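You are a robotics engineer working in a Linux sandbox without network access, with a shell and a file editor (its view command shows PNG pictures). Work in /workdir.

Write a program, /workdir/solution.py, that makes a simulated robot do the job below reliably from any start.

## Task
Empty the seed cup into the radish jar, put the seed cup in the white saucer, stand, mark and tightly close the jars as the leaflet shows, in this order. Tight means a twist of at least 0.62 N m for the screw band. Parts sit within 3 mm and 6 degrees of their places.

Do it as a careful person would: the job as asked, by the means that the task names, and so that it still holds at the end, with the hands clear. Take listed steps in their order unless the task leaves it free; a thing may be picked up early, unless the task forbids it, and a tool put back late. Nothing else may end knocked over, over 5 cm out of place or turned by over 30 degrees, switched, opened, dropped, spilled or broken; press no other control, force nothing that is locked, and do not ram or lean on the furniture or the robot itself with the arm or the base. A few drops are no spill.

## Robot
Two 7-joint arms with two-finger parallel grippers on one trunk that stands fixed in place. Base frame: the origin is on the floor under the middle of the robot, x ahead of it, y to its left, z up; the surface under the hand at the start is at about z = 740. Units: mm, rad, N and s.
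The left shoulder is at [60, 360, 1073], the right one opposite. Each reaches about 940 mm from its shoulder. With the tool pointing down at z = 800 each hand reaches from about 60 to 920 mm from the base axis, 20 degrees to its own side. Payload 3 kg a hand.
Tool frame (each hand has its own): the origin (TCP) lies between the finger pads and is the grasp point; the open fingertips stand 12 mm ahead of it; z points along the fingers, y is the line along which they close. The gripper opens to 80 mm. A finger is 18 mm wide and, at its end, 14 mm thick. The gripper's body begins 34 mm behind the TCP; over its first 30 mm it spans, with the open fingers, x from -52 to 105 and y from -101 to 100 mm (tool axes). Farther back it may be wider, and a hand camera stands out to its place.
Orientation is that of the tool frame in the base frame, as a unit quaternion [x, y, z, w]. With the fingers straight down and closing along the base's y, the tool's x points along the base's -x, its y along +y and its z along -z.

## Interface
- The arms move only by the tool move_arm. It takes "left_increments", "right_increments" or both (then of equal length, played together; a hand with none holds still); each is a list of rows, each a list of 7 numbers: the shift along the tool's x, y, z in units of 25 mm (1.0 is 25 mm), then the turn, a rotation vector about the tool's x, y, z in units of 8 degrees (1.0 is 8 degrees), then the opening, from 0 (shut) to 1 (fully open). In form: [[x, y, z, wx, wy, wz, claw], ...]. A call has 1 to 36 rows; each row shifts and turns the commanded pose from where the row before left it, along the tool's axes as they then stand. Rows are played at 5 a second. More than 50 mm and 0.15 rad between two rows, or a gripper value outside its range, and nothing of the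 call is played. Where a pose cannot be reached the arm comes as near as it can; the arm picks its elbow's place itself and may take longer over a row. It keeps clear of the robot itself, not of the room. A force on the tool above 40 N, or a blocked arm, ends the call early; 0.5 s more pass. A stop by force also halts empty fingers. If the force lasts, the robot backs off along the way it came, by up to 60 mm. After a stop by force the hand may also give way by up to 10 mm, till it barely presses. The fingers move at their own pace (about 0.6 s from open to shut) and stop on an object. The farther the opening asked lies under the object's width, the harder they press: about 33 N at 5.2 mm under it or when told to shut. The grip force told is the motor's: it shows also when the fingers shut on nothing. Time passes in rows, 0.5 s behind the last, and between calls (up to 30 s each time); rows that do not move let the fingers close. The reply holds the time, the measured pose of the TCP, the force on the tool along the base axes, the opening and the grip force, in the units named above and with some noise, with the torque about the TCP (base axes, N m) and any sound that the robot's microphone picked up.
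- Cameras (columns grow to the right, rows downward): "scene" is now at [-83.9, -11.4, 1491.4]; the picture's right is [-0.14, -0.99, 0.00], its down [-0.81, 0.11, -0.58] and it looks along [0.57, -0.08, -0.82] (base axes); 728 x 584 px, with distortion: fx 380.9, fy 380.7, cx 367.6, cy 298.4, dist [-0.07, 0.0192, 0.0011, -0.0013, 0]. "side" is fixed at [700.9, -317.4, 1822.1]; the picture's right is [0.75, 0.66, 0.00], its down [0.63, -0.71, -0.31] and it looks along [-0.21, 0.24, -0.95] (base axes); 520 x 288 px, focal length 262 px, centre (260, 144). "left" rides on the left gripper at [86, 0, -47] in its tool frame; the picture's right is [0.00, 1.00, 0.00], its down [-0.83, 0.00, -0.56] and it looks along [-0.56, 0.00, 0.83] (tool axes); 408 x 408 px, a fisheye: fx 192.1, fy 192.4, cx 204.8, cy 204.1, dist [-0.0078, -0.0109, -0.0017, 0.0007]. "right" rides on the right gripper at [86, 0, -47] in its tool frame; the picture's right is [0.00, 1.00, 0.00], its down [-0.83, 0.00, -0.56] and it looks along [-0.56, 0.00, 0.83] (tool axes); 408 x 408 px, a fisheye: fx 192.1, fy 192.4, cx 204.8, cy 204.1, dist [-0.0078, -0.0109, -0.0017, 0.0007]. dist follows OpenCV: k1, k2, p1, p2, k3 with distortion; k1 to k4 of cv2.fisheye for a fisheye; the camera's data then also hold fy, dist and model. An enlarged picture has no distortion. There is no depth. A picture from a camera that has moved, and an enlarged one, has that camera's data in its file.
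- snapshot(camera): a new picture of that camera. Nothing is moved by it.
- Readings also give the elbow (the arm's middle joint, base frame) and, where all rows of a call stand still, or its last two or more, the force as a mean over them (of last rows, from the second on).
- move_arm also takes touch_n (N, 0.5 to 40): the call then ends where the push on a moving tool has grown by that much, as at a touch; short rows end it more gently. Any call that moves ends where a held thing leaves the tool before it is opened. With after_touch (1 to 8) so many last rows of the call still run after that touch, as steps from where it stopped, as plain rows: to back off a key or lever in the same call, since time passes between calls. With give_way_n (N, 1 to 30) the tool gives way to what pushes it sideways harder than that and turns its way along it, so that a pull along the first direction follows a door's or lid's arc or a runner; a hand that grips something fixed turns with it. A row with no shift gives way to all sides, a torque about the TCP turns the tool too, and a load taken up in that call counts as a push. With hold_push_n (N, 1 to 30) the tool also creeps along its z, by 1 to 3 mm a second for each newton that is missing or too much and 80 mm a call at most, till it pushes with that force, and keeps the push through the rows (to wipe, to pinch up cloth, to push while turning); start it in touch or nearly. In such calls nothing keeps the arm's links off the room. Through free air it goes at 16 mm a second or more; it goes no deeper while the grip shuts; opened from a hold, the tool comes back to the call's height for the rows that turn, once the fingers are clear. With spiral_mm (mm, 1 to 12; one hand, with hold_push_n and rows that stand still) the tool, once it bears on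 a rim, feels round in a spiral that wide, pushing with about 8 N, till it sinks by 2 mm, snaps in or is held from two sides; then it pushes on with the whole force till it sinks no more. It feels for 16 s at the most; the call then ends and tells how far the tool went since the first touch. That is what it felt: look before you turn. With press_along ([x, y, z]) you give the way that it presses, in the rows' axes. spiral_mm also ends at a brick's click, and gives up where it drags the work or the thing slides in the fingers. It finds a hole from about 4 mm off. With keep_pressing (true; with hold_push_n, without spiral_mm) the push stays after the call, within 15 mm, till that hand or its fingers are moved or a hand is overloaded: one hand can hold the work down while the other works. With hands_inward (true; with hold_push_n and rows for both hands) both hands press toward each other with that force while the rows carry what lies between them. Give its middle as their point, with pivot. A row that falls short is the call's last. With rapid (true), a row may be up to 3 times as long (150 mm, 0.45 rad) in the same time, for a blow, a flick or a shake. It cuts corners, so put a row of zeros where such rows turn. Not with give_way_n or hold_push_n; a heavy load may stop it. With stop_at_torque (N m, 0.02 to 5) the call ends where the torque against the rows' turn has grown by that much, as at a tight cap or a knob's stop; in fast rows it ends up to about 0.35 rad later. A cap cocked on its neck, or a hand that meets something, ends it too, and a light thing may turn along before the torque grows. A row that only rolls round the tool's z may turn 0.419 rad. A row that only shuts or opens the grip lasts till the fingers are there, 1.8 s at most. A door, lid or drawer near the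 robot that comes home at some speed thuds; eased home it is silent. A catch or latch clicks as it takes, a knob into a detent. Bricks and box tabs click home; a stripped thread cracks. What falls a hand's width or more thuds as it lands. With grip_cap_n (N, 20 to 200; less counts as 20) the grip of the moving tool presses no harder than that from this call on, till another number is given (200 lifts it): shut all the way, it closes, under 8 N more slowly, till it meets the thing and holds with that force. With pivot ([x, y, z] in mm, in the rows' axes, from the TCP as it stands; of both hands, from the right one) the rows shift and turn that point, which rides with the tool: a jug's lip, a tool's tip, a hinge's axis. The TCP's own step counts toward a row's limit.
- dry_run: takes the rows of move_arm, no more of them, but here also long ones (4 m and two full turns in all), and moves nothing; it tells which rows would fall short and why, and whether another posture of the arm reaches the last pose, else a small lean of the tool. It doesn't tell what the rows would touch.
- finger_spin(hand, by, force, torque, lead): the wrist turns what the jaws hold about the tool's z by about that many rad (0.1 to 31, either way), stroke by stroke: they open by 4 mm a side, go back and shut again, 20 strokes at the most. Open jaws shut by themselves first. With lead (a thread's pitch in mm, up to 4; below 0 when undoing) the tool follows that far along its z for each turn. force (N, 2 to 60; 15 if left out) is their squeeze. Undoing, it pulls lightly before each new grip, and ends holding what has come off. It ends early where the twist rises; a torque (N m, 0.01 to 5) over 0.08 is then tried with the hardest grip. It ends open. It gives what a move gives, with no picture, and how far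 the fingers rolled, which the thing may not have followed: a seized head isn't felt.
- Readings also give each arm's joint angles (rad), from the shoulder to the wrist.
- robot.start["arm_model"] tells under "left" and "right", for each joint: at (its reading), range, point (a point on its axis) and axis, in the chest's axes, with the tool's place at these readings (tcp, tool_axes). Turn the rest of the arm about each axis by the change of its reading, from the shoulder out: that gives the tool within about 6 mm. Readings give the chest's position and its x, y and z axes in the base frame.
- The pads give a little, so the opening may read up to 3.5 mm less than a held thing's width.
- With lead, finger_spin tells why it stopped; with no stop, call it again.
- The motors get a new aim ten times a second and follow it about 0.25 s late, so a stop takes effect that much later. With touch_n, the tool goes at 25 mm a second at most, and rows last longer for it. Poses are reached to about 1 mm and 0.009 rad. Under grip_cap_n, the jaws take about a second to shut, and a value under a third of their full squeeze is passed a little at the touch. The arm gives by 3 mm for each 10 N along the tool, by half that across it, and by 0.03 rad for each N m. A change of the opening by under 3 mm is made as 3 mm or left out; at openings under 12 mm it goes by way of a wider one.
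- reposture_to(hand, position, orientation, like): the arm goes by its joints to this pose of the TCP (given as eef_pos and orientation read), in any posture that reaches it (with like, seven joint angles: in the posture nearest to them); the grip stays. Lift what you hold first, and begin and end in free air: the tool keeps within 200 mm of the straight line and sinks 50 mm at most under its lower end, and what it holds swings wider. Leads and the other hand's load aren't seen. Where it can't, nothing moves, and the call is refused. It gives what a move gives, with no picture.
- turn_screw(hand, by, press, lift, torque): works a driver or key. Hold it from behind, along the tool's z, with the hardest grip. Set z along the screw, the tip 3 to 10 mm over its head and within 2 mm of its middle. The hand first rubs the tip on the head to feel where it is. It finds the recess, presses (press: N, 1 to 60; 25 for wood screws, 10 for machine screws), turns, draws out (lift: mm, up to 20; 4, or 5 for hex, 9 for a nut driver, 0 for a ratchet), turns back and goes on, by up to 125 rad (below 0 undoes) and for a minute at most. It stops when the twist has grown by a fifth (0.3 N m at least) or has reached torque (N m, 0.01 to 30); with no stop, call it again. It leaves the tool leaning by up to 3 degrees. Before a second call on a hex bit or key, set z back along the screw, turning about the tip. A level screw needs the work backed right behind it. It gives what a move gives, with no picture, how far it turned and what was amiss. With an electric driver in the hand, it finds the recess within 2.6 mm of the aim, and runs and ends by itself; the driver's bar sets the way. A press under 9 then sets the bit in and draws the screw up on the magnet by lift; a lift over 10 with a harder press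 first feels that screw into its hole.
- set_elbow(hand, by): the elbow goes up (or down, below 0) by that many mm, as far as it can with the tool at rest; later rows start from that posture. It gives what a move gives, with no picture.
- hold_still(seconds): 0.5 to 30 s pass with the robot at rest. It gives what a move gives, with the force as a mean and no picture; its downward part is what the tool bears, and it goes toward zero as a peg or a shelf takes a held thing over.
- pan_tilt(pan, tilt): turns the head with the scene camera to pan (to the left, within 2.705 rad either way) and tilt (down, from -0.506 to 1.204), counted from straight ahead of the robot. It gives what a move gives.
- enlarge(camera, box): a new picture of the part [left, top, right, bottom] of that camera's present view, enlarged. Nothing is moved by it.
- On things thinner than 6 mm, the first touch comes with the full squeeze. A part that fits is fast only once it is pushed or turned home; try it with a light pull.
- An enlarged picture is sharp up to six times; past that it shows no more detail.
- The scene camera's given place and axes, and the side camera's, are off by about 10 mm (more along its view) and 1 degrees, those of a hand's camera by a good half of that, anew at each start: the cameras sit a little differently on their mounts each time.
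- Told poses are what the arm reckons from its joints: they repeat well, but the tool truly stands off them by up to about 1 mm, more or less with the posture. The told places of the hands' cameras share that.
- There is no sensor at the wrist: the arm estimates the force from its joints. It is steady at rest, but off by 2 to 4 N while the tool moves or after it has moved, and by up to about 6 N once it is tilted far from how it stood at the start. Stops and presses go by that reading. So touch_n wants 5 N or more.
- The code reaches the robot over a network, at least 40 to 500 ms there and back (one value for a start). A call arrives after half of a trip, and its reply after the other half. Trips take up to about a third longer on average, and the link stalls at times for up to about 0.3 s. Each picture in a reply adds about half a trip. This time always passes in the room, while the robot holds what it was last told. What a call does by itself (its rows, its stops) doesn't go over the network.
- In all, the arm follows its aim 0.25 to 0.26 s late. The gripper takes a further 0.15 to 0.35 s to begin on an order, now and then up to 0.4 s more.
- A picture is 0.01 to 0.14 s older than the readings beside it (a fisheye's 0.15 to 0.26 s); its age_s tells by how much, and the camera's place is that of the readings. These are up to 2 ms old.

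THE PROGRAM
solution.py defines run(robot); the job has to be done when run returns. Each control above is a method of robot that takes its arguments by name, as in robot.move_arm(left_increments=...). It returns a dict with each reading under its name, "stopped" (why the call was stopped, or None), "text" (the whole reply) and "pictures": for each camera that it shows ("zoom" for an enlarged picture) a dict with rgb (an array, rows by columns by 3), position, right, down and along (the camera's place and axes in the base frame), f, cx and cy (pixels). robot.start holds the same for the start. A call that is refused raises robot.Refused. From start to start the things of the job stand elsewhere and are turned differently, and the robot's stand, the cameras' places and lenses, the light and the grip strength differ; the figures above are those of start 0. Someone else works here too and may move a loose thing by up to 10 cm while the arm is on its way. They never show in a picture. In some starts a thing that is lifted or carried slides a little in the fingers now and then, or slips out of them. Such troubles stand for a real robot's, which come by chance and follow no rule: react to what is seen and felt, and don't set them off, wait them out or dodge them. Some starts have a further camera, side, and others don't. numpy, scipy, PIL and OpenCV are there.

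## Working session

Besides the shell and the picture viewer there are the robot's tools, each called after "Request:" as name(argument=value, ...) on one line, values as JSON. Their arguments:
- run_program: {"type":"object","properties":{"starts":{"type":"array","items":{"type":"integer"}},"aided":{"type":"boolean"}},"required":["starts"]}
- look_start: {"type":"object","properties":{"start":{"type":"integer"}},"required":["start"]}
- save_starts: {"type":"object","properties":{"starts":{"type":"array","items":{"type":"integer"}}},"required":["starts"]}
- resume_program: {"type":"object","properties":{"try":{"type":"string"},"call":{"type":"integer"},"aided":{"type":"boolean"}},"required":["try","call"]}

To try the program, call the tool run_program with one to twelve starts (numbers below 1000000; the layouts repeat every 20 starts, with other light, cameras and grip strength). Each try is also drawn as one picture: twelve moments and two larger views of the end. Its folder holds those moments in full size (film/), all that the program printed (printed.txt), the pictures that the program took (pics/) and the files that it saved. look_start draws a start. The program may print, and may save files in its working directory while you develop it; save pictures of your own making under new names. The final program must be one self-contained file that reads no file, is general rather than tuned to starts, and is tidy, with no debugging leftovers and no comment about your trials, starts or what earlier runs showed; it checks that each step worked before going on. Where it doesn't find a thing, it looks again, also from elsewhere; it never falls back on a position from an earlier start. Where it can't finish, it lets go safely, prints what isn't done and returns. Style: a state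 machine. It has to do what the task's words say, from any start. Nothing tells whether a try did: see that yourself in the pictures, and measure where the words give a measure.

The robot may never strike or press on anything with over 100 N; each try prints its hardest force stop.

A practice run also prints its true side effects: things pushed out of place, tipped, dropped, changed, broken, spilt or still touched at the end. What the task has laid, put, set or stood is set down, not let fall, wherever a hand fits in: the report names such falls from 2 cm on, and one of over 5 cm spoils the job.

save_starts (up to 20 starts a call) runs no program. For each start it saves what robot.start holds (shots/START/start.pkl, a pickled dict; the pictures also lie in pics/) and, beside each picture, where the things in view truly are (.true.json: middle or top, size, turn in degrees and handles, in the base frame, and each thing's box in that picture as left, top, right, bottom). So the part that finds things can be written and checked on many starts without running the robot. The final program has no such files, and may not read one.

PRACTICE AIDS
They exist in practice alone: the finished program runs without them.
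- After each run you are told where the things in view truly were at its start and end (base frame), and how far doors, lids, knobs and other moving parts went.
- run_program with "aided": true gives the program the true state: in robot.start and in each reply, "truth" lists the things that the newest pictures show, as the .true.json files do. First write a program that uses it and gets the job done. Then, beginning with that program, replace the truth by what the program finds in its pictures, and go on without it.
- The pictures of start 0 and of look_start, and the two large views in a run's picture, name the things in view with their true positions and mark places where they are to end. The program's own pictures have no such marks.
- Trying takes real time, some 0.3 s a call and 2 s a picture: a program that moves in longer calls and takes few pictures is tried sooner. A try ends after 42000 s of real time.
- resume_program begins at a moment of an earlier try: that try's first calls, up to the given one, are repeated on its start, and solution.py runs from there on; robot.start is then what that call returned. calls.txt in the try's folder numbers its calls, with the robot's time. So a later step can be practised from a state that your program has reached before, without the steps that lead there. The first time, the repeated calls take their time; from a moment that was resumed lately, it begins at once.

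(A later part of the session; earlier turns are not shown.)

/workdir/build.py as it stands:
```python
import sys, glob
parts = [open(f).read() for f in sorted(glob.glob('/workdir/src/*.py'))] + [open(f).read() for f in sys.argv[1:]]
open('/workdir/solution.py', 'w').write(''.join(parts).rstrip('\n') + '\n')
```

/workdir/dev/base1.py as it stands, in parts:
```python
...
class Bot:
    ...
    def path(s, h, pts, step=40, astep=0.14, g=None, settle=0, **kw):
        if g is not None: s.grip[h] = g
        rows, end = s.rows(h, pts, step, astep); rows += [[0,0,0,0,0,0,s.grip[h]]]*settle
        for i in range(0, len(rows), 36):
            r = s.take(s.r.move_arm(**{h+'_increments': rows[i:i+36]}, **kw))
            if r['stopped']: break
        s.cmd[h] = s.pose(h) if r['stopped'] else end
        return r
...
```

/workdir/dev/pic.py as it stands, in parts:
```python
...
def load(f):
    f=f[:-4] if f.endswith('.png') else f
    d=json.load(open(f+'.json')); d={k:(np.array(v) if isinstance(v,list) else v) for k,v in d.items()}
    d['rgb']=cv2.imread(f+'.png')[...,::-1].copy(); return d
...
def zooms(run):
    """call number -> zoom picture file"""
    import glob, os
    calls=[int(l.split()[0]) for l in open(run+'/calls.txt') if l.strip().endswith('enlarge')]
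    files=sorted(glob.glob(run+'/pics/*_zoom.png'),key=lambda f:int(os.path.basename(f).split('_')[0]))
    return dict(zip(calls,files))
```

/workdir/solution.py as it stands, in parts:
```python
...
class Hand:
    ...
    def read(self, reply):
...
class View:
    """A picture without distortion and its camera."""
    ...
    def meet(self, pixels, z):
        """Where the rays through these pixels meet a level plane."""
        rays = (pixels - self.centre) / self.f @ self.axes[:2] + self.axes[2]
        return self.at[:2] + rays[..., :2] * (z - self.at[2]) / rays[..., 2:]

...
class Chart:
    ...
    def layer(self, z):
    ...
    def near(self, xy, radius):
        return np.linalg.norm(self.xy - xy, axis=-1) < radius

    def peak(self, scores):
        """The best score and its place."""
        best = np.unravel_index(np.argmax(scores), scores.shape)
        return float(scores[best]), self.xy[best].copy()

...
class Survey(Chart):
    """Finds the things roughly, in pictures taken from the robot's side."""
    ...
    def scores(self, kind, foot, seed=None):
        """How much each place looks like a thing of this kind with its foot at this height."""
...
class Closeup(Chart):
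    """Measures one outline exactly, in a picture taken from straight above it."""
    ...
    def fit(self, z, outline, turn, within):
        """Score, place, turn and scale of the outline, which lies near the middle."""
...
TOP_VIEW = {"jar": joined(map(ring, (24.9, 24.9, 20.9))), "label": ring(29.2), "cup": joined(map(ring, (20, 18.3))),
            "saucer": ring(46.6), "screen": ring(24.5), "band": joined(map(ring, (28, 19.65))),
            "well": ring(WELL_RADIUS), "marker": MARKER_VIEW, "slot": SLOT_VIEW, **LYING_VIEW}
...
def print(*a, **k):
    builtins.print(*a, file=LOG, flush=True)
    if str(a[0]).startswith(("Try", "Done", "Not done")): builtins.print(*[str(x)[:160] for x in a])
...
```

```bash
cd /workdir; sed -n 76,86p src/10_head.py; sed -n 1,18p src/20_arm.py; cat dev/log.py dev/res.py dev/e13.py dev/e16.py dev/edit.py dev/views.py
```

```text
def subdivide(ways, step, turn):
    """Evenly spaced poses along ways (way, corner, 5), without the first corner."""
    parts = []
    for k in range(ways.shape[1] - 1):
        leg = ways[:, k + 1] - ways[:, k]
        count = max(np.linalg.norm(leg[:, :3], axis=1).max() / step,
                    np.linalg.norm(leg[:, 3:], axis=1).max() / turn, 1.0)
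        share = np.linspace(0, 1, int(np.ceil(count)) + 1)[1:]
        parts.append(ways[:, k, None] + share[:, None] * leg[:, None])
    return np.concatenate(parts, 1)


# ---------------------------------------------------------------- arms and hands

# Joint angles at a hand's home. With the elbow out, the wrist is freer to lean the hand forward.
ELBOW_UP = np.array([0, -0.36, -0.09, 2.32, -0.03, 1.18, -1.11])
ELBOW_OUT = np.array([0.7, -0.48, -0.68, 2.31, -0.32, 1.23, -0.87])


class Arm:
    """Kinematics of one arm, to foresee how it will follow a way."""

    def __init__(self, start, name):
        model = start["arm_model"][name]
        chest = np.array(start["chest axes"], float).T
        origin = np.array(start["chest position"], float)
        self.rest = np.array(model["at"], float)
        self.limits = np.array(model["range"], float)
        self.limits[3, 0] = 0.68  # keeps the elbow from straightening


# ================= dev only
import builtins, pickle
LOG = open("log.txt", "w")
def print(*a, **k):
    builtins.print(*a, file=LOG, flush=True)
    if str(a[0]).startswith(("Try", "Done", "Not done")): builtins.print(*[str(x)[:160] for x in a])
np.set_printoptions(precision=1, suppress=True, linewidth=200)
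NAMES = {"jar": "jar", "cup": "seed cup", "saucer": "saucer", "screen": "screen", "band": "screw band", "marker": "marker", "stand": "stand", "well": None, "slot": None, "label": "jar", "closed jar": "screw band", "lying jar": "jar", "lying closed jar": "jar", "lying marker": "marker"}
PEEK = True


class Spy:
    def __init__(self, robot):
        self._r, self.truth, self.t, self.n = robot, robot.start.get("truth") or [], 0, 0
        self.start, self.Refused, self.pic = robot.start, robot.Refused, None

    def __getattr__(self, name):
        def call(**kw):
            reply = getattr(self._r, name)(**kw)
            self.n += 1
            self.t = reply.get("t", self.t)
            if reply.get("pictures"):
                self.truth, self.pic = reply.get("truth") or [], reply["pictures"].get("zoom")
            for l in reply["text"].split("\n"):
                if "sound" in l.lower() or "heard" in l.lower(): print(f"   [{self.n}] {l[:150]}")
            if reply.get("stopped") and "as was asked" not in str(reply["stopped"]): print(f"   [{self.n}] stopped: {reply['stopped'][:200]}")
            return reply
        return call

    def true(self, kind, xy):
        c = [t for t in self.truth if NAMES[kind] and t["name"].endswith(NAMES[kind])]
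        if not c: return None
        t = min(c, key=lambda t: np.linalg.norm(np.array((t.get("centre") or t["top"])[:2]) - xy))
        return np.array(t.get("centre") or t["top"], float), t.get("tilt"), t.get("yaw"), t.get("foot_top_z")


class LogJob(Job):
    def say(self, *a): print(f"[{self.robot.n} {self.robot.t:.0f}s]", *a, flush=True)

    def keep(self, tag, hand, **more):
        with open("views.pkl", "ab") as f:
            pickle.dump(dict(tag=tag, n=self.robot.n, pic=self.robot.pic, at=hand.at, axes=hand.axes, mount=hand.mount, goal=hand.goal, hang=hand.hang, origin=hand.origin, truth=self.robot.truth, **more), f)

    def peek(self, hand, what):
        if not PEEK or "truth" not in self.robot.start or hand.held.kind == "stand": return
        hand.look_at(hand.at[:2], hand.at[2] - (15 if hand.held.kind == "marker" else 0), 42)
        t = self.robot.true(hand.held.kind, hand.at[:2])
        self.keep(what, hand, kind=hand.held.kind, true=t)
        if t:
            d = t[0] - hand.at; own = heading(np.array([hand.goal[3], hand.goal[3] + 90])) @ d[:2]
            self.say("  ", what, hand.held, "yaw", round(hand.goal[3]), "own", own, "dz", round(d[2], 1), "tilt", t[1], "gap", hand.gap, "grip", hand.reply[hand.name + "_finger_force"])

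    def sight(self, hand, kind, xy, z, turn=None, within=8.0):
        out = super().sight(hand, kind, xy, z, turn, within)
        t = self.robot.true(kind, out[1])
        cam = hand.at + hand.axes @ hand.lens_at
        self.say("  sight", kind, f"h {cam[2] - z:.0f} aside {np.linalg.norm(cam[:2] - xy):.0f} score {out[0]:.2f}", out[1], "moved", out[1] - xy, "dz", round(out[3] - z, 1), "err", None if t is None else out[1] - t[0][:2], "tilt", t and t[1])
        self.keep("sight", hand, kind=kind, xy=xy, z=z, turn=turn, within=within, true=t)
        return out

    def calibrate(self, hand):
        super().calibrate(hand); self.say("  mount", hand.mount.round(2).tolist())

    def take(self, hand, thing, way):
        super().take(hand, thing, way); self.peek(hand, "took")

    def lower(self, hand, way, slack=SLIDE, play=None):
        self.peek(hand, "over"); move = hand.move
        def spy(*a, **k):
            r = move(*a, **k)
            if k.get("touch_n"): self.say("   landed", hand.at - way[-1, :3], "" if r else "no stop")
            return r
        hand.move = spy
        try: super().lower(hand, way, slack, play)
        finally: del hand.move

    def seed_left(self, hand):
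        r = super().seed_left(hand); self.say("  seed left", r); self.keep("seed", hand); return r

    def stroke(self, hand, band):
        f = band.foot; r = Job.stroke(hand, band); self.say("  stroke", round(f, 1), round(band.foot, 1), r); return r

    def twist(self):
        top, hold, roll, seq, gaps = self.right, self.left, self.right.roll, [], []
        def spy(*a, **k):
            r = roll(*a, **k); seq.append((top.moment[2], -top.reply["left_moment"][2])); gaps.append(top.gap); return r
        top.roll = spy
        try: r = super().twist()
        finally: del top.roll
        self.say("  twist", round(r, 2), "grip", top.reply["right_finger_force"], top.reply["left_finger_force"], " ".join(f"{10 * a:.0f}/{10 * b:.0f}" for a, b in seq), "gap", min(gaps), hold.gap, "F", top.force)
        self.peek(top, "twisted")
        return r

    def overlook(self, hand):
        self.say("  overlook", hand.name); return super().overlook(hand)


def run(robot):
    job = LogJob(Spy(robot))
    def logged(name, f):
        def g(): job.say(name); f()
        return g
    job.states = [s._replace(action=logged(s.name, s.action)) for s in job.states]
    job.run()
    job.say("end")


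# ================= dev only: resumed experiments
import pickle, builtins
np.set_printoptions(precision=2, suppress=True, linewidth=200)
class Resumed:
    def __init__(self, robot, layout):
        self._r, self.Refused = robot, robot.Refused
        base = pickle.load(open(f'/workdir/shots/{layout}/start.pkl', 'rb'))
        now = dict(robot.hold_still(seconds=0.5))
        pics = {h: robot.snapshot(camera=h)["pictures"][h] for h in ("left", "right")}
        self.start = {**base, **now, "pictures": pics, "arm_model": base["arm_model"]}
    def __getattr__(self, name): return getattr(self._r, name)
def truth(robot, hand, kind):
    r = robot.snapshot(camera=hand.name)
    c = [t for t in r.get("truth", []) if t["name"].endswith(kind)]
    if not c: return None
    t = min(c, key=lambda t: np.linalg.norm(np.array((t.get("centre") or t["top"])[:2]) - hand.at[:2]))
    return {k: v for k, v in t.items() if k not in ("size", "name", "box")}

def restore(robot, layout, calibrate=("right",), cls=None):
    """a Job whose belief is taken from the truth (aided resume)"""
    robot = Spy(Resumed(robot._r, layout)) if hasattr(robot, "_r") else Resumed(robot, layout); job = (cls or Job)(robot); sc = job.scene
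    for h in job.hands:
        h.goal[3] = bearing(h.at[:2] - h.arm.points[1, :2]) - 60 * h.side; h.sync()
        j7 = h.joints[6]; best = None
        for k in (-360, 0, 360):
            g = h.goal + [0, 0, 0, k, 0]; e = np.abs(h.arm.follow(ELBOW_UP, subdivide(np.array([[h.home, g]]), 25, 8))[0][0, -1] - h.joints).max()
            if best is None or e < best[0]: best = (e, g)
        h.goal = best[1]
    job.park_both(); views = sc.head_views(); sc.survey(views, sc.fixtures + [sc.stand], True)
    T = robot.snapshot(camera="scene")["truth"]
    def get(name): return [t for t in T if t["name"] == name and "centre" in t]
    def put(thing, t, placed):
        thing.rests_at(t["centre"][:2], t["foot_top_z"][0]); thing.placed = placed
        if thing not in sc.known: sc.known.append(thing)
    t = get("wooden jar stand")[0]; put(sc.stand, t, True); sc.stand.turn = wrap(t["yaw"] + 90); sc.stand.foot = TABLE
    t = get("seed cup")[0]; put(sc.cup, t, True); sc.saucer.rests_at(t["centre"][:2], sc.cup.foot - 4); sc.saucer.placed = True; sc.known.append(sc.saucer)
    for seed in SEEDS:
        t = get(seed + " jar")[0]; put(sc.jars[seed], t, np.linalg.norm(t["centre"][:2] - sc.stand.well(seed)) < 8)
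        t = get(seed + " marker")[0]; put(sc.markers[seed], t, np.linalg.norm(t["centre"][:2] - sc.stand.slot(seed)) < 8); sc.markers[seed].turn = sc.stand.turn if sc.markers[seed].placed else sc.boards[1].turn
    for name, group in (("sprouting screen", sc.screens), ("screw band", sc.bands)):
        left = get(name); todo = []
        for seed in SEEDS:
            t = [t for t in left if np.linalg.norm(t["centre"][:2] - sc.jars[seed].xy) < 6]
            if t: put(group[seed], t[0], True); left.remove(t[0])
            else: todo.append(seed)
        for seed, t in zip(todo, left): put(group[seed], t, False)
    for seed in SEEDS:
        if sc.bands[seed].placed: sc.close(seed)
    for name in calibrate: job.calibrate(getattr(job, name))
    return job

def run(robot):
    job = restore(Spy(robot), LAYOUT, cls=LogJob); sc = job.scene
    job.robot.truth = []
    job.states = [s._replace(action=(lambda s: lambda: (job.say(s.name), s.action()))(s)) for s in job.states if not s.name.startswith(SKIP) or s.thing]
    job.passed = {s for s in job.states if s.thing and s.thing.placed}
    job.states.insert(0, State("begin", lambda: None))
    job.run()
SKIP = ("find", "set up", "empty", "bring", "check the seed")
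LAYOUT = 0


DROPPED = set()
_take = LogJob.take
def take(self, hand, thing, way):
    _take(self, hand, thing, way)
    if thing.kind in DROP and (thing.kind, id(thing)) not in DROPPED:
        DROPPED.add((thing.kind, id(thing))); rng = np.random.default_rng(int(self.robot.t * 7))
        hand.go(hand.goal + [0, 0, rng.uniform(15, 50), 0, 0], step=25); hand.go(hand.goal + [*rng.uniform(-12, 12, 2), 0, 0, 0])
        hand.jaws(hand.width + 10); hand.rest(3); hand.jaws(0); self.say("  TEST DROP", thing)
        if "truth" in self.robot.start: self.say([(u["name"], u["centre"], u["tilt"]) for u in self.robot.snapshot(camera="scene")["truth"] if u["name"] == str(thing)])
LogJob.take = take
def sub(f, a, b, n=1):
    f={'H':'10_head','A':'20_arm','T':'30_things','S':'40_see','P':'50_plan','C':'60_scene','W':'70_work','J':'80_job'}.get(f) and '/workdir/src/'+{'H':'10_head','A':'20_arm','T':'30_things','S':'40_see','P':'50_plan','C':'60_scene','W':'70_work','J':'80_job'}[f]+'.py' or f
    s=open(f).read(); assert s.count(a)>=1, (f,a)
    if n==1: assert s.count(a)==1,(f,a,s.count(a))
    open(f,'w').write(s.replace(a,b))
import pickle, glob, numpy as np, cv2
def views(run):
    out=[]
    with open(f'/workdir/runs/{run}/views.pkl','rb') as f:
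        while True:
            try: out.append(pickle.load(f))
            except EOFError: return out
def sheet(items, name, cols, size=240):
    tiles=[]
    for label,rgb in items:
        t=cv2.resize(np.ascontiguousarray(rgb[...,::-1]),(size,size),interpolation=cv2.INTER_AREA)
        cv2.putText(t,label,(3,14),0,0.45,(0,0,0),3); cv2.putText(t,label,(3,14),0,0.45,(255,255,255),1); tiles.append(t)
    while len(tiles)%cols: tiles.append(np.zeros_like(tiles[0]))
    cv2.imwrite(f'/workdir/pics/{name}.png',np.vstack([np.hstack(tiles[k:k+cols]) for k in range(0,len(tiles),cols)]))
```

```bash
cd /workdir; ls runs | tail -30; for s in 121 122 123 119 128; do echo == $s; cat runs/052_start$s/printed.txt | cut -c1-200; done; cat dev/fake.py dev/ff.sh
```

```text
044_start91
044_start97
045_start97
046_start97
047_start97
048_start100
048_start101
048_start103
049_start104
049_start105
049_start106
049_start107
049_start108
049_start109
049_start110
049_start111
049_start112
049_start113
049_start114
049_start115
052_start116
052_start117
052_start118
052_start119
052_start120
052_start121
052_start122
052_start123
052_start128
052_start148
== 121
Trying to put a band on the mung jar: no band is seen where it was
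Trying to put a band on the lentil jar: the right hand was stopped in row 19 (right hand): the held thing left the tool; the commanded pose is now the measured 
Trying to put a band on the lentil jar: no band is seen where it was
Trying to put a band on the lentil jar: no band is seen where it was
Trying to put a band on the lentil jar: no band is seen where it was
Trying to put a band on the lentil jar: no band is seen where it was
Trying to put a band on the lentil jar: no band is seen where it was
Trying to put a band on the lentil jar: no band is seen where it was
Trying to put a band on the lentil jar: no band is seen where it was
Not done: put a band on the lentil jar; mark the radish jar; mark the mung jar; mark the lentil jar; tighten the radish jar; tighten the mung jar; tighten the l
== 122
Trying to stand the radish jar: the left hand was stopped in row 3 (left hand): the held thing left the tool; the commanded pose is now the measured one
Trying to stand the lentil jar: the left hand was stopped in row 6 (left hand): the held thing left the tool; the commanded pose is now the measured one
Trying to stand the lentil jar: no jar is seen where it was
Trying to recover: there is no way to stand the lentil jar up
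Trying to recover: there is no way to stand the lentil jar up
Trying to recover: there is no way to stand the lentil jar up
Trying to recover: there is no way to stand the lentil jar up
Trying to recover: there is no way to stand the lentil jar up
Trying to recover: there is no way to stand the lentil jar up
Trying to recover: there is no way to stand the lentil jar up
Trying to recover: there is no way to stand the lentil jar up
Not done: stand the lentil jar; put a screen on the radish jar; put a screen on the mung jar; put a screen on the lentil jar; put a band on the radish jar; put 
== 123
Trying to empty the seed cup into the radish jar: no cup is seen where it was
Trying to set up the right camera: the band is not seen where it was
Trying to set up the right camera: the band is not seen where it was
Trying to set up the right camera: the band is not seen where it was
Trying to set up the right camera: the band is not seen where it was
Trying to set up the right camera: the band is not seen where it was
Trying to set up the right camera: the band is not seen where it was
Trying to set up the right camera: the band is not seen where it was
Trying to set up the right camera: the band is not seen where it was
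Not done: set up the right camera; bring the stand within reach; stand the radish jar; stand the mung jar; stand the lentil jar; put a screen on the radish jar;
== 119
Trying to stand the radish jar: the radish closed jar stops 22 mm over its seat
Trying to recover: the radish closed jar stops 22 mm over its seat
Done.
== 128
Trying to put a screen on the radish jar: the screen stops 5 mm over its seat
Trying to put a screen on the radish jar: the screen stops 5 mm over its seat
Trying to put a band on the lentil jar: the right hand was stopped in row 7 (right hand): the held thing left the tool; the commanded pose is now the measured o
Trying to tighten the mung jar: the right hand was stopped in row 4 (right hand): the held thing left the tool; the commanded pose is now the measured one
Done.
"""Kinematic stand-in: checks planning only. usage: fake.py layouts [jitter seed]"""
import sys, pickle, time, io, contextlib; sys.path.insert(0,'/workdir')
import solution as S
from solution import *
LAY = pickle.load(open('/workdir/dev/lay.pkl','rb'))
class Fake:
    class Refused(Exception): pass
    def __init__(s, n):
        s.start = pickle.load(open(f'/workdir/shots/{n}/start.pkl','rb')); s.t = 0; s.calls = 0; s.spare = 9; s.tw = 0
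        s.arm = {h: Arm(s.start, h) for h in ('left','right')}; s.q = {h: np.array(s.start[h+'_joint angles']) for h in s.arm}
        s.cmd = {h: (np.array(s.start[h+'_eef_pos']), Rotation.from_quat(s.start[h+'_orientation']).as_matrix()) for h in s.arm}; s.gap = dict(left=80., right=80.); s.width = {}
    def reply(s):
        r = dict(stopped=None, text=''); s.calls += 1
        for h in s.arm:
            p, R = s.cmd[h]; r.update({h+'_eef_pos': p, h+'_orientation': Rotation.from_matrix(R).as_quat(), h+'_joint angles': s.q[h], h+'_contact_force': [0,0,0], h+'_moment': [0,0,s.tw*(1 if h=='right' else -1)], h+'_finger_gap': s.gap[h]})
        return r
    def move_arm(s, left_increments=None, right_increments=None, **kw):
        for h, rows in (('left', left_increments), ('right', right_increments)):
            if not rows: continue
            assert len(rows) <= 36; p, R = s.cmd[h]; P = []
            for r in rows:
                r = np.array(r); a = np.linalg.norm(r[3:6])*np.radians(8)
                assert np.linalg.norm(r[:3])*25 <= 50 and (a <= 0.15 or (a <= 0.419 and not r[[0,1,2,3,4]].any())), r
                p = p + R @ r[:3]*25; R = R @ Rotation.from_rotvec(r[3:6]*8, degrees=True).as_matrix()
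                P.append([*p, bearing(R[:,1])-90, np.degrees(np.arctan2(-R[2,0], -R[2,2]))])
                if s.gap['left'] == 56.5: s.tw += r[5]*0.15
            tr, _, miss = s.arm[h].follow(s.q[h], np.array([P])); s.q[h] = tr[0,-1]; s.cmd[h] = (p, R); s.t += len(rows)*0.2+0.7
            sp = np.minimum(tr-s.arm[h].limits[:,0], s.arm[h].limits[:,1]-tr)
            if sp.min() < 0.08 or miss.max() > 12: print('   LIMIT', s.state, h, np.round(P[-1]), sp.min((0,1)).round(2), miss.max().round())
            s.gap[h] = rows[-1][6]*80 if rows[-1][6] else (56.5 if P[-1][4] > 88 else s.width[h])

        return s.reply()
    def reposture_to(s, hand, position, orientation, like):
        s.cmd[hand] = (np.array(position), Rotation.from_quat(orientation).as_matrix()); R = s.cmd[hand][1]
        s.q[hand] = s.arm[hand].follow(np.array(like), np.array([[[*position, bearing(R[:,1])-90, 0]]*5]))[0][0,-1]; s.t += 2; return s.reply()
    def hold_still(s, seconds): s.t += seconds; return s.reply()
def jitter(L, seed):
    import copy; L = copy.deepcopy(L); rng = np.random.default_rng(seed)
    items = [(L,'cup',20), (L,'saucer',47)] + [(L['jars'],k,29) for k in SEEDS] + [(L['screens'],k,25) for k in range(3)] + [(L['bands'],k,28) for k in range(3)]
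    for d, k, r in [items[i] for i in rng.permutation(len(items))[:6]]:
        for _ in range(50):
            xy = np.array(d[k]) + rng.uniform(30,100)*heading(rng.uniform(0,360)); st = Thing('stand', *L['stand']); ok = room(lifted(xy[None], 741), st.blocks() + Thing('leaflet', *L['leaflet']).blocks()[:1] + Thing('band board', *L['band board']).blocks()[-1:]).min() > r+12
            ok &= all(np.linalg.norm(xy-e[j]) > r+q+12 for e, j, q in items if (e is not d or j != k)) and xy[0] > L['band board'][0][0]-165
            for b in ('jar board', 'band board'):
                o = (abs(Thing(b, *L[b]).own(xy)) - BOARD_HALF).max(); ok &= abs(o) > r-2
            if ok: d[k] = xy; break
    return L
class FakeJob(Job):
    def look_round(s):
        s.park_both(); sc, L = s.scene, s.L
        if sc.known: return
        for t in sc.fixtures + [sc.stand]: t.xy, t.turn = np.array(L[t.kind][0], float), L[t.kind][1]; sc.known.append(t)
        for t, xy in [(sc.saucer, L['saucer']), (sc.cup, L['cup'])] + [x for k, n in enumerate(SEEDS) for x in ((sc.jars[n], L['jars'][n]), (sc.markers[n], L['markers'][n]), (sc.screens[n], L['screens'][k]), (sc.bands[n], L['bands'][k]))]:
            t.xy = np.array(xy, float); t.foot = sc.ground(t.xy, t); t.turn = L['band board'][1] if t.kind == 'marker' else 0.; sc.known.append(t)
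    def calibrate(s, hand): pass
    def sight(s, hand, kind, xy, z, turn=None, within=8.): return 1, xy, turn, z
    def seed_left(s, hand): return 0
    def locate_stand(s, hand): s.hover(hand, s.scene.stand.xy, STAND_TOP+100); s.scene.stand.measured = True
    def lower(s, hand, way, slack=0, play=None): hand.go(way[-1])
    def take(s, hand, thing, way):
        s.robot.width[hand.name] = GRIP[thing.kind][1]; s.notes.append(f'{thing}:{way[-1,3]:.0f}' + (f'/{way[-1,4]:.0f}' if way[-1,4] else '')); super().take(hand, thing, way)
def trial(n, seed=None):
    r = Fake(n); j = FakeJob(r); j.L = LAY[n] if seed is None else jitter(LAY[n], seed*100+n); j.notes = []; t0 = time.time()
    def wrapped(name, f):
        def g(): r.state = name; f()
        return g
    j.states = [s._replace(action=wrapped(s.name, s.action)) for s in j.states]
    out = io.StringIO()
    with contextlib.redirect_stdout(out): j.run()
    lines = [l[:200] for l in dict.fromkeys(out.getvalue().split('\n')) if l.startswith(('Try', 'Done', '   LIMIT'))]; lines = lines[:2] + lines[2:][-1:]
    st = j.scene.stand; print(n, f'{r.t:.0f}s {r.calls} calls cpu {time.time()-t0:.0f}', 'stand', j.L['stand'], '->', st.xy.round(), round(st.turn), j.notes[:-15], *lines, flush=True)
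if __name__ == '__main__':
    for n in eval(sys.argv[1]): trial(n, int(sys.argv[2]) if len(sys.argv) > 2 else None)
def diag(arm, joints, ways, costs, shape, blocks, margin=5):
    poses = subdivide(ways, 25, 8); track, links, miss = arm.follow(joints, poses)
    sp = np.minimum(track - arm.limits[:, 0], arm.limits[:, 1] - track).min(1); f = lambda v: ' '.join(f'{x:4.0f}' for x in v)
    forearm = links[:, :, :1] + np.linspace(0, 0.6, 4)[:, None] * np.diff(links, axis=2); forearm = forearm[..., None, :] + 60 * np.vstack([np.eye(3), -np.eye(3)])
    for k, v in dict(yaw=ways[:,-1,3], stretch=arm.stretch(ways).max(1), clear=hand_room(poses[:,5:], shape, blocks).min(1), spare=100*sp.min(1), which=sp.argmin(1)+1, miss=miss.max(1), jump=100*np.abs(np.diff(track, axis=1)).max((1, 2)), arm=room(forearm, blocks).min((1,2,3))).items(): print(f'{k:8}', f(v))
    print(); return iter([])
def setup(n, seed=None):
    r = Fake(n); j = FakeJob(r); j.L = LAY[n] if seed is None else jitter(LAY[n], seed*100+n); j.notes = []; r.state = ''; j.look_round(); return j
cd /workdir; python3 build.py
(OMP_NUM_THREADS=1 python3 dev/fake.py "range(0,20,2)" $1 > /tmp/a.txt 2>&1 & OMP_NUM_THREADS=1 python3 dev/fake.py "range(1,20,2)" $1 > /tmp/b.txt 2>&1; wait; cat /tmp/a.txt /tmp/b.txt | cut -c1-360)
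```

View /workdir/pics/a.png

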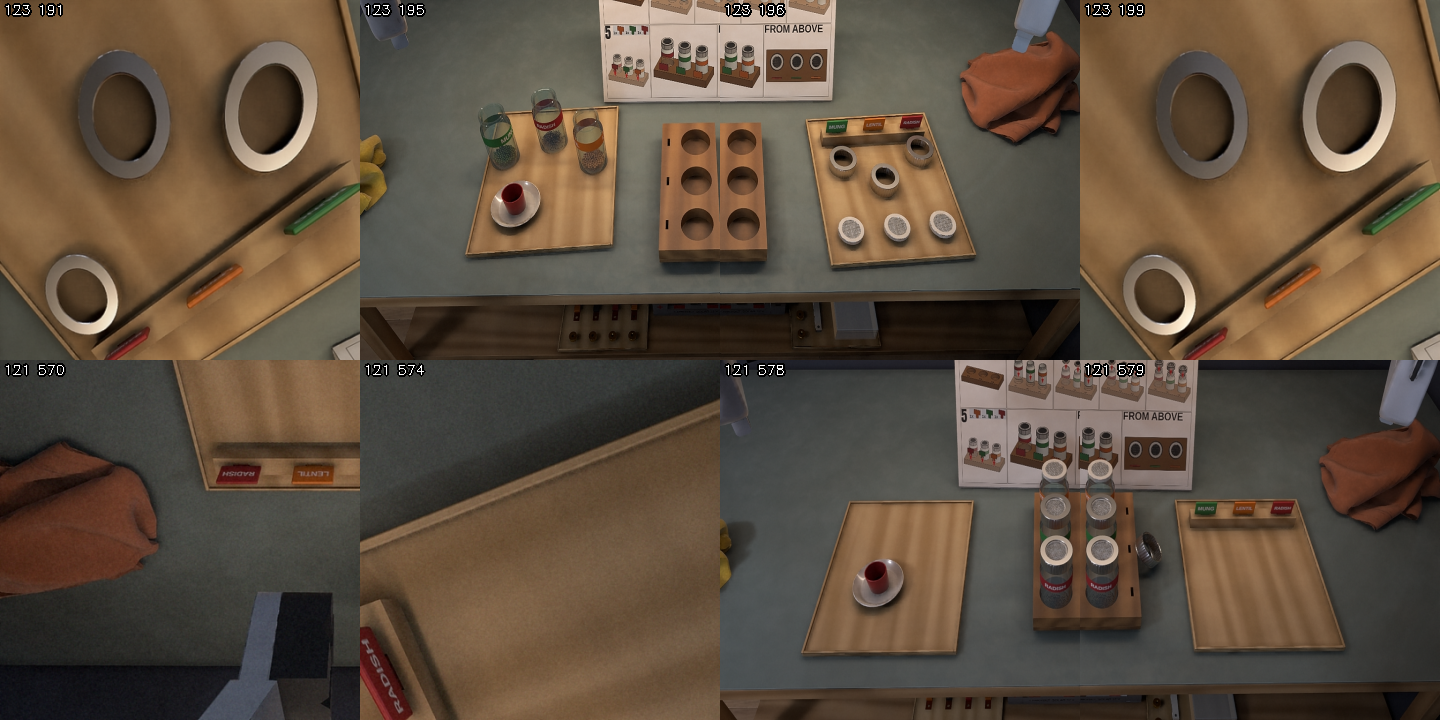

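```bash
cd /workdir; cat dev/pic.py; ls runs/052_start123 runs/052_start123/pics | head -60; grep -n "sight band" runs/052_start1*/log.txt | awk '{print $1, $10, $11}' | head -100
```

```text
import json, numpy as np, cv2
np.set_printoptions(precision=2, suppress=True, linewidth=200)
def load(f):
    f=f[:-4] if f.endswith('.png') else f
    d=json.load(open(f+'.json')); d={k:(np.array(v) if isinstance(v,list) else v) for k,v in d.items()}
    d['rgb']=cv2.imread(f+'.png')[...,::-1].copy(); return d
def ray(p,u,v):
    return p['along']+p['right']*(u-p['cx'])/p['f']+p['down']*(v-p['cy'])/p['f']
def onz(p,u,v,z):
    r=ray(p,u,v); return p['position']+r*(z-p['position'][2])/r[2]
def proj(p,X):
    d=np.asarray(X,float)-p['position']; z=d@p['along']
    return np.stack([p['cx']+p['f']*(d@p['right'])/z,p['cy']+p['f']*(d@p['down'])/z],-1)
def zooms(run):
    """call number -> zoom picture file"""
    import glob, os
    calls=[int(l.split()[0]) for l in open(run+'/calls.txt') if l.strip().endswith('enlarge')]
    files=sorted(glob.glob(run+'/pics/*_zoom.png'),key=lambda f:int(os.path.basename(f).split('_')[0]))
    return dict(zip(calls,files))
runs/052_start123:
calls.txt
film
film.png
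log.txt
pics
printed.txt
solution.py
views.pkl

runs/052_start123/pics:
000_left.json
000_left.png
000_right.json
000_right.png
000_scene.json
000_scene.png
000_side.json
000_side.png
006_scene.json
006_scene.png
007_zoom.json
007_zoom.png
008_zoom.json
008_zoom.png
012_zoom.json
012_zoom.png
015_zoom.json
015_zoom.png
020_zoom.json
020_zoom.png
023_zoom.json
023_zoom.png
027_zoom.json
027_zoom.png
031_zoom.json
031_zoom.png
034_zoom.json
034_zoom.png
038_zoom.json
038_zoom.png
044_zoom.json
044_zoom.png
045_zoom.json
045_zoom.png
049_zoom.json
049_zoom.png
050_zoom.json
050_zoom.png
051_zoom.json
051_zoom.png
052_zoom.json
052_zoom.png
057_zoom.json
057_zoom.png
058_zoom.json
058_zoom.png
059_zoom.json
059_zoom.png
060_zoom.json
runs/052_start116/log.txt:60:[278 0.88 [
runs/052_start116/log.txt:61:[284 0.86 [
runs/052_start116/log.txt:69:[333 0.83 [617.7
runs/052_start116/log.txt:71:[336 0.87 [
runs/052_start116/log.txt:72:[342 0.77 [
runs/052_start116/log.txt:78:[383 0.86 [679.1
runs/052_start116/log.txt:80:[386 0.89 [
runs/052_start116/log.txt:81:[392 0.86 [
runs/052_start116/log.txt:87:[433 0.88 [740.7
runs/052_start117/log.txt:60:[278 0.86 [
runs/052_start117/log.txt:61:[284 0.79 [
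runs/052_start117/log.txt:70:[340 0.87 [683.5
runs/052_start117/log.txt:72:[343 0.90 [
runs/052_start117/log.txt:73:[349 0.87 [
runs/052_start117/log.txt:81:[400 0.86 [684.7
runs/052_start117/log.txt:83:[403 0.90 [
runs/052_start117/log.txt:84:[409 0.87 [
runs/052_start117/log.txt:90:[450 0.85 [684.5
runs/052_start118/log.txt:64:[301 0.84 [
runs/052_start118/log.txt:65:[307 0.82 [
runs/052_start118/log.txt:74:[368 0.83 [675.3
runs/052_start118/log.txt:76:[371 0.89 [
runs/052_start118/log.txt:77:[377 0.70 [
runs/052_start118/log.txt:88:[437 0.83 [698.2
runs/052_start118/log.txt:90:[440 0.89 [
runs/052_start118/log.txt:91:[446 0.83 [
runs/052_start118/log.txt:97:[487 0.84 [720.
runs/052_start119/log.txt:63:[298 0.87 [
runs/052_start119/log.txt:64:[304 0.82 [
runs/052_start119/log.txt:71:[350 0.86 [641.2
runs/052_start119/log.txt:73:[353 0.88 [
runs/052_start119/log.txt:74:[359 0.84 [
runs/052_start119/log.txt:81:[404 0.86 [640.1
runs/052_start119/log.txt:83:[407 0.81 [
runs/052_start119/log.txt:84:[413 0.75 [
runs/052_start119/log.txt:90:[454 0.86 [
runs/052_start120/log.txt:63:[285 0.88 [
runs/052_start120/log.txt:64:[291 0.77 [
runs/052_start120/log.txt:85:[402 0.87 [701.3
runs/052_start120/log.txt:87:[405 0.86 [
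runs/052_start120/log.txt:88:[411 0.85 [
runs/052_start120/log.txt:94:[452 0.86 [702.
runs/052_start120/log.txt:96:[455 0.90 [
runs/052_start120/log.txt:97:[461 0.81 [
runs/052_start120/log.txt:104:[507 0.86 [701.2
runs/052_start121/log.txt:61:[281 0.83 [
runs/052_start121/log.txt:62:[287 0.83 [
runs/052_start121/log.txt:68:[328 0.75 [525.1
runs/052_start121/log.txt:70:[331 0.77 [
runs/052_start121/log.txt:71:[337 0.04 [
runs/052_start121/log.txt:72:[340 0.03 [
runs/052_start121/log.txt:75:[349 0.80 [
runs/052_start121/log.txt:76:[355 0.75 [
runs/052_start121/log.txt:84:[404 0.80 [611.5
runs/052_start121/log.txt:86:[407 0.83 [
runs/052_start121/log.txt:87:[413 0.85 [
runs/052_start121/log.txt:94:[442 0.07 [
runs/052_start121/log.txt:99:[464 0.08 [
runs/052_start121/log.txt:104:[486 0.07 [
runs/052_start121/log.txt:109:[508 0.08 [
runs/052_start121/log.txt:114:[530 0.07 [
runs/052_start121/log.txt:119:[552 0.07 [
runs/052_start121/log.txt:124:[574 0.07 [
runs/052_start128/log.txt:134:[634 0.81 [
runs/052_start128/log.txt:135:[640 0.75 [
runs/052_start128/log.txt:160:[779 0.80 [679.
runs/052_start128/log.txt:162:[782 0.84 [
runs/052_start128/log.txt:163:[788 0.85 [
runs/052_start128/log.txt:171:[836 0.80 [700.2
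runs/052_start128/log.txt:173:[839 0.85 [
runs/052_start128/log.txt:174:[845 0.70 [
runs/052_start128/log.txt:179:[860 0.86 [
runs/052_start128/log.txt:180:[866 0.67 [
runs/052_start128/log.txt:186:[907 0.81 [722.9
runs/052_start148/log.txt:66:[321 0.86 [
runs/052_start148/log.txt:67:[326 0.83 [
runs/052_start148/log.txt:75:[377 0.83 [677.5
runs/052_start148/log.txt:77:[380 0.82 [
runs/052_start148/log.txt:78:[386 0.76 [
runs/052_start148/log.txt:84:[427 0.83 [699.7
runs/052_start148/log.txt:86:[430 0.87 [
runs/052_start148/log.txt:87:[436 0.68 [
runs/052_start148/log.txt:97:[496 0.83 [722.2
```

```bash
cd /workdir; python3 build.py; cat > /tmp/q.py <<'E'
import sys; sys.path[:0]=['/workdir','/workdir/dev']
from solution import *
from pic import *
z=zooms('/workdir/runs/052_start123'); print(sorted(z)[-30:])
for n in (191,199):
    p=load(z[n]); v=View(p); print(p['rgb'].shape, p['position'], p['f'])
    c=v.meet(np.array([p['rgb'].shape[1]/2,p['rgb'].shape[0]/2]),766); print('centre',c)
    for px in ((0.34,0.32),(0.75,0.29),(0.22,0.82)):
        xy=v.meet(np.array(px)*p['rgb'].shape[1::-1],766)
        print(xy, Closeup(v,xy,60).fit(766,TOP_VIEW['band'],None,20))
E
python3 /tmp/q.py; sed -n 1,200p runs/052_start123/log.txt | tail -30; sed -n 185,200p runs/052_start123/calls.txt
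```

```text
[120, 123, 126, 132, 138, 139, 143, 147, 148, 151, 155, 156, 159, 163, 164, 167, 171, 172, 175, 179, 180, 183, 187, 188, 191, 195, 196, 199, 203, 204]
(408, 408, 3) [ 646.3 -292.  1056.7] 386.8
centre [ 620.04 -279.06]
[ 576.47 -293.91] (np.float64(0.8112638614031733), array([ 578.31, -293.95]), None, np.float64(0.9876289393279422))
[ 617.04 -214.77] (np.float64(0.8943160286825284), array([ 619.69, -215.76]), None, np.float64(0.9871264431509252))
[ 639.91 -380.57] (np.float64(0.9182320024414015), array([ 641.61, -379.53]), None, np.float64(0.9806926581208452))
(408, 408, 3) [ 646.4 -291.1 1056.7] 388.0
centre [ 620.51 -277.64]
[ 576.87 -292.52] (np.float64(0.8138137903202942), array([ 578.14, -293.86]), None, np.float64(0.988130871984106))
[ 617.52 -213.69] (np.float64(0.8954427085772156), array([ 619.5 , -215.65]), None, np.float64(0.9869099347048843))
[ 640.39 -378.72] (np.float64(0.9204384662505724), array([ 641.49, -379.51]), None, np.float64(0.9804277334711505))
[99 162s]   sight cup h 196 aside 1 score 0.84 [545.4 194.2] moved [-0.1  0. ] dz 0.1 err None tilt None
[105 174s]   sight cup h 122 aside 22 score 0.83 [545.6 193.2] moved [ 0.2 -1. ] dz -0.2 err None tilt None
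[112 187s]   sight jar h 137 aside 12 score 0.59 [686.1 294.9] moved [ 0.2 -0.9] dz -4.6 err None tilt None
[113 187s]   sight cup h 90 aside 21 score 0.80 [669.5 267.1] moved [-0.3 -0.4] dz -0.0 err None tilt None
[120 213s]   seed left 0.0
[120 213s] put the seed cup in the saucer
[123 217s]   sight saucer h 204 aside 1 score 0.75 [543.4 342.6] moved [-48.6 -19.4] dz -0.3 err None tilt None
[126 221s]   sight saucer h 204 aside 1 score 0.89 [542.9 342. ] moved [-0.5 -0.5] dz -0.5 err None tilt None
[132 233s]   sight saucer h 134 aside 22 score 0.63 [542.9 341.8] moved [-0.  -0.2] dz -1.0 err None tilt None
[133 239s]    landed [-0.2 -0.2 -0.4] 
[138 245s]   sight cup h 195 aside 1 score 0.85 [542.7 342. ] moved [-0.2 -0. ] dz 0.7 err None tilt None
[139 245s]   sight saucer h 218 aside 1 score 0.88 [543.1 342. ] moved [ 0.5 -0.1] dz -0.2 err None tilt None
[139 245s] set up the right camera
Trying to set up the right camera: the band is not seen where it was
[148 261s] set up the right camera
Trying to set up the right camera: the band is not seen where it was
[156 284s] set up the right camera
Trying to set up the right camera: the band is not seen where it was
[164 308s] set up the right camera
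Trying to set up the right camera: the band is not seen where it was
[172 332s] set up the right camera
Trying to set up the right camera: the band is not seen where it was
[180 356s] set up the right camera
Trying to set up the right camera: the band is not seen where it was
[188 380s] set up the right camera
Trying to set up the right camera: the band is not seen where it was
[196 404s] set up the right camera
Trying to set up the right camera: the band is not seen where it was
Not done: set up the right camera; bring the stand within reach; stand the radish jar; stand the mung jar; stand the lentil jar; put a screen on the radish jar; put a screen on the mung jar; put a screen on the lentil jar; put a band on the radish jar; put a band on the mung jar; put a band on the lentil jar; mark the radish jar; mark the mung jar; mark the lentil jar; tighten the radish jar; tighten the mung jar; tighten the lentil jar; check the radish marker; check the mung marker; check the lentil marker; check the seed cup; take the hands away
[206 443s] end
185 376.5 s move_arm
186 379.9 s move_arm
187 380.2 s enlarge
188 380.6 s enlarge
189 396.2 s move_arm
190 397.4 s move_arm
191 397.7 s enlarge
192 399.4 s move_arm
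193 400.8 s move_arm
194 404.2 s move_arm
195 404.5 s enlarge
196 404.9 s enlarge
197 420.2 s move_arm
198 421.4 s move_arm
199 421.7 s enlarge
200 423.4 s move_arm
```

```bash
cd /workdir; cat > /tmp/q.py <<'E'
import sys; sys.path[:0]=['/workdir','/workdir/dev']
from solution import *
from pic import *
z=zooms('/workdir/runs/052_start123')
print(sorted(z)[:12])
for a in (sorted(z)[:2],(195,196)):
    vs=[View(load(z[n])) for n in a]
    ch=Survey(vs)
    for kind in ('band','screen'):
        sc=ch.scores(kind,746.)
        for k in range(6):
            s,xy=ch.peak(sc); print(kind,round(s,2),xy); sc=sc*~ch.near(xy,38)
img=np.nan_to_num(np.exp(ch.layer(766.))-6).clip(0,255).astype(np.uint8)[::-1,::-1]
cv2.imwrite('/workdir/pics/a.png',cv2.resize(img[...,::-1],None,fx=2,fy=2))
E
python3 /tmp/q.py; head -40 runs/052_start123/log.txt | cut -c1-200
```

```text
[6, 7, 10, 13, 16, 19, 22, 25, 28, 31, 36, 37]
band 1.96 [ 688. -212.]
band 1.95 [ 646. -292.]
band 1.59 [ 714. -380.]
band 1.23 [ 768. -208.]
band 1.21 [688. 406.]
band 1.16 [ 378. -464.]
screen 2.26 [ 544. -298.]
screen 2.25 [ 538. -208.]
screen 2.24 [ 552. -388.]
screen 0.82 [ 886. -190.]
screen 0.81 [754. 244.]
screen 0.77 [804. 346.]
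band 1.95 [ 688. -212.]
band 1.95 [ 646. -292.]
band 1.6 [ 716. -380.]
band 1.27 [ 768. -208.]
band 1.23 [688. 406.]
band 1.22 [728. 316.]
screen 2.26 [ 544. -298.]
screen 2.24 [ 538. -208.]
screen 2.24 [ 552. -388.]
screen 0.84 [ 884. -190.]
screen 0.82 [754. 244.]
screen 0.77 [804. 346.]
[0 0s] find the things
[7 8s] set up the left camera
[19 41s]   mount [-0.34, -3.04, -2.68, 0.22, 0.01, -0.37]
[19 41s] empty the seed cup into the radish jar
[22 45s]   sight jar h 194 aside 0 score 0.61 [696.4 300.3] moved [-51.6 -21.7] dz -8.0 err None tilt None
[25 49s]   sight jar h 195 aside 0 score 0.73 [689.2 295.6] moved [-7.2 -4.7] dz -17.7 err None tilt None
[28 52s]   sight jar h 195 aside 0 score 0.90 [685.6 294.9] moved [-3.7 -0.7] dz -1.6 err None tilt None
[31 55s]   sight cup h 195 aside 0 score 0.45 [543.7 193.5] moved [-54.3 -18.5] dz -24.8 err None tilt None
Trying to empty the seed cup into the radish jar: no cup is seen where it was
[37 64s]   overlook left
[44 85s]   overlook right
[51 93s] empty the seed cup into the radish jar
[54 98s]   sight jar h 196 aside 0 score 0.61 [696.5 299.8] moved [-51.5 -22.2] dz -6.3 err None tilt None
[57 102s]   sight jar h 196 aside 1 score 0.86 [685.8 295.3] moved [-10.7  -4.5] dz -3.8 err None tilt None
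[60 105s]   sight jar h 196 aside 1 score 0.90 [685.7 295.5] moved [-0.2  0.2] dz 0.7 err None tilt None
[63 108s]   sight cup h 197 aside 1 score 0.86 [545.4 194.1] moved [1.4 0.1] dz 0.0 err None tilt None
[69 128s]   sight jar h 196 aside 0 score 0.60 [696.6 299.9] moved [-51.4 -22.1] dz -6.2 err None tilt None
[72 131s]   sight jar h 196 aside 0 score 0.87 [685.9 295.3] moved [-10.8  -4.6] dz -4.0 err None tilt None
[75 134s]   sight jar h 196 aside 1 score 0.90 [685.9 295.7] moved [0.  0.4] dz 0.7 err None tilt None
[78 138s]   sight jar h 195 aside 0 score 0.56 [661.5 397.5] moved [-44.5 -20.5] dz 1.5 err None tilt None
[81 142s]   sight jar h 195 aside 1 score 0.65 [650.7 393.9] moved [-10.7  -3.6] dz -16.7 err None tilt None
[84 145s]   sight jar h 196 aside 0 score 0.83 [649.4 390.8] moved [-1.3 -3.1] dz 2.9 err None tilt None
[87 148s]   sight jar h 196 aside 0 score 0.59 [647.6 208. ] moved [-48.4 -18. ] dz -7.9 err None tilt None
[90 152s]   sight jar h 197 aside 0 score 0.86 [638.2 204.4] moved [-9.4 -3.6] dz -3.2 err None tilt None
[93 155s]   sight jar h 196 aside 0 score 0.91 [637.8 204.4] moved [-0.4  0. ] dz 1.4 err None tilt None
[96 158s]   sight cup h 197 aside 0 score 0.87 [545.5 194.2] moved [-50.5 -17.8] dz -0.0 err None tilt None
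[99 162s]   sight cup h 196 aside 1 score 0.84 [545.4 194.2] moved [-0.1  0. ] dz 0.1 err None tilt None
[105 174s]   sight cup h 122 aside 22 score 0.83 [545.6 193.2] moved [ 0.2 -1. ] dz -0.2 err None tilt None
[112 187s]   sight jar h 137 aside 12 score 0.59 [686.1 294.9] moved [ 0.2 -0.9] dz -4.6 err None tilt None
[113 187s]   sight cup h 90 aside 21 score 0.80 [669.5 267.1] moved [-0.3 -0.4] dz -0.0 err None tilt None
[120 213s]   seed left 0.0
[120 213s] put the seed cup in the saucer
[123 217s]   sight saucer h 204 aside 1 score 0.75 [543.4 342.6] moved [-48.6 -19.4] dz -0.3 err None tilt None
[126 221s]   sight saucer h 204 aside 1 score 0.89 [542.9 342. ] moved [-0.5 -0.5] dz -0.5 err None tilt None
[132 233s]   sight saucer h 134 aside 22 score 0.63 [542.9 341.8] moved [-0.  -0.2] dz -1.0 err None tilt None
[133 239s]    landed [-0.2 -0.2 -0.4] 
[138 245s]   sight cup h 195 aside 1 score 0.85 [542.7 342. ] moved [-0.2 -0. ] dz 0.7 err None tilt None
[139 245s]   sight saucer h 218 aside 1 score 0.88 [543.1 342. ] moved [ 0.5 -0.1] dz -0.2 err None tilt None
[139 245s] set up the right camera
Trying to set up the right camera: the band is not seen where it was
```

View /workdir/pics/a.png

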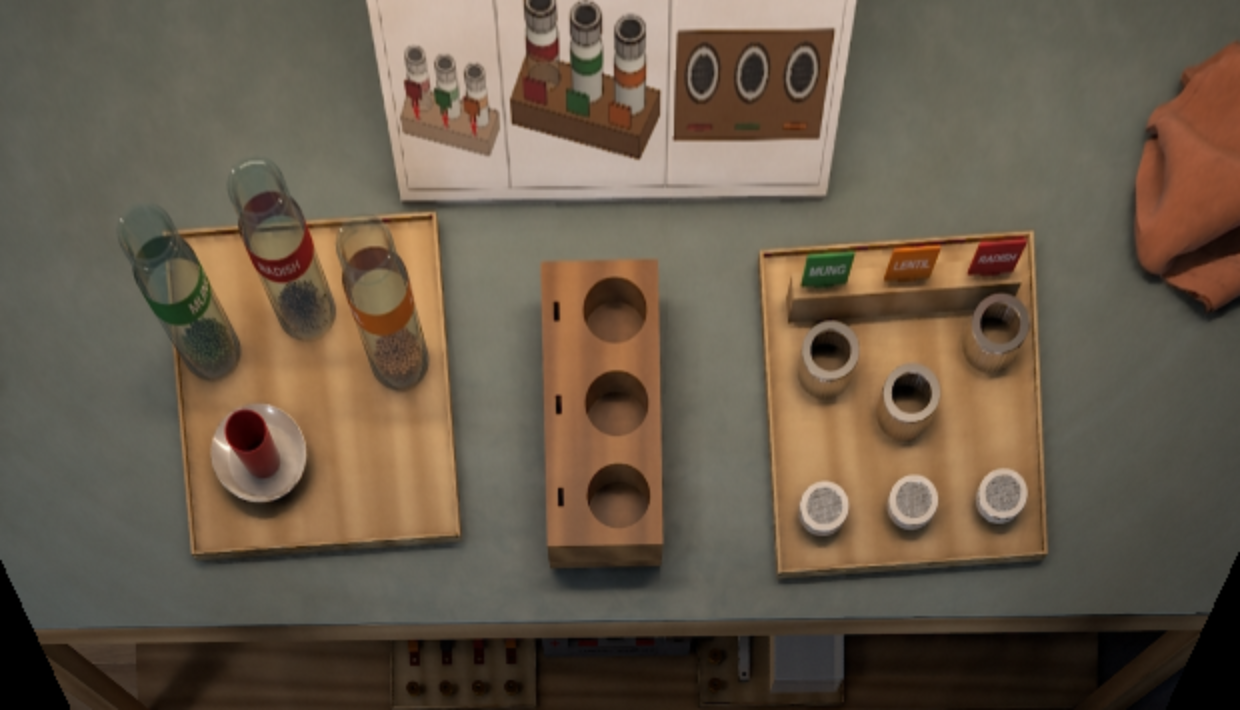

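```bash
cd /workdir; cat > /tmp/q.py <<'E'
import sys, glob, re; sys.path[:0]=['/workdir','/workdir/dev']
from solution import *
from pic import *
for r in sorted(glob.glob('/workdir/runs/049_*')+glob.glob('/workdir/runs/052_*')):
    z=zooms(r); vs=[View(load(z[n])) for n in sorted(z)[:2]]; ch=Survey(vs)
    s,xy=ch.peak(ch.scores('saucer',746.)*(ch.xy[...,1]>0))
    L=open(r+'/log.txt').read()
    def nums(k):
        return [np.array(m.split(),float) for m in re.findall(r'sight '+k+r' h 19\d aside \d score 0.[6-9]\d \[([^\]]*)\]',L)+re.findall(r'sight '+k+r' h 20\d aside \d score 0.[6-9]\d \[([^\]]*)\]',L)]
    t=nums('saucer')[0]
    sc=ch.scores('screen',746.)*(ch.xy[...,1]<0); P=[]
    for k in range(3):
        s,p=ch.peak(sc); P.append(p); sc=sc*~ch.near(p,38)
    T=[q for q in nums('screen') if q[1]<-150]
    e=[min((q-p for p in P),key=lambda d:np.linalg.norm(d-(t-xy))) for q in T[:1]]
    print(r[-12:],'saucer',t-xy,'screen',e)
E
python3 /tmp/q.py; grep -h "left the tool" runs/0[1-5]*/printed.txt | grep -v "^ " | sed -E 's/Trying to //; s/(radish|mung|lentil)/X/; s/: the (left|right) hand was stopped in row ([0-9]+).*/ row \2/' | sort | uniq -c; ls -d runs/0{19,20,34,36,49,52}* | wc -l
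```

```text
      1 bring the stand within reach row 4
      2 bring the stand within reach row 5
      1 bring the stand within reach row 7
      2 check the X marker row 1
      2 mark the X jar row 2
      1 mark the X jar row 4
      1 open R [ 623.3   -0.  1087.9] 0.0 25.6 [ 1.  -0.2 -1.7] 0.0 L 79.9 [1.7 2.5 2.1] 0.01 [] stopped in row 1 (right hand): the held thing left the tool; the commanded pose is now the measured one
      1 put a band on the X jar row 14
      1 put a band on the X jar row 19
      1 put a band on the X jar row 6
      1 put a band on the X jar row 7
      1 put a band on the X jar row 8
      1 put a band on the X jar row 9
      1 put a screen on the X jar row 17
      1 recover row 18
      2 stand the X jar row 1
      2 stand the X jar row 3
      1 stand the X jar row 4
      1 stand the X jar row 5
      1 stand the X jar row 6
      2 tighten the X jar row 4
52Traceback (most recent call last):
  File "/tmp/q.py", line 10, in <module>
    t=nums('saucer')[0]
      ~~~~~~~~~~~~~~^^^
IndexError: list index out of range
```

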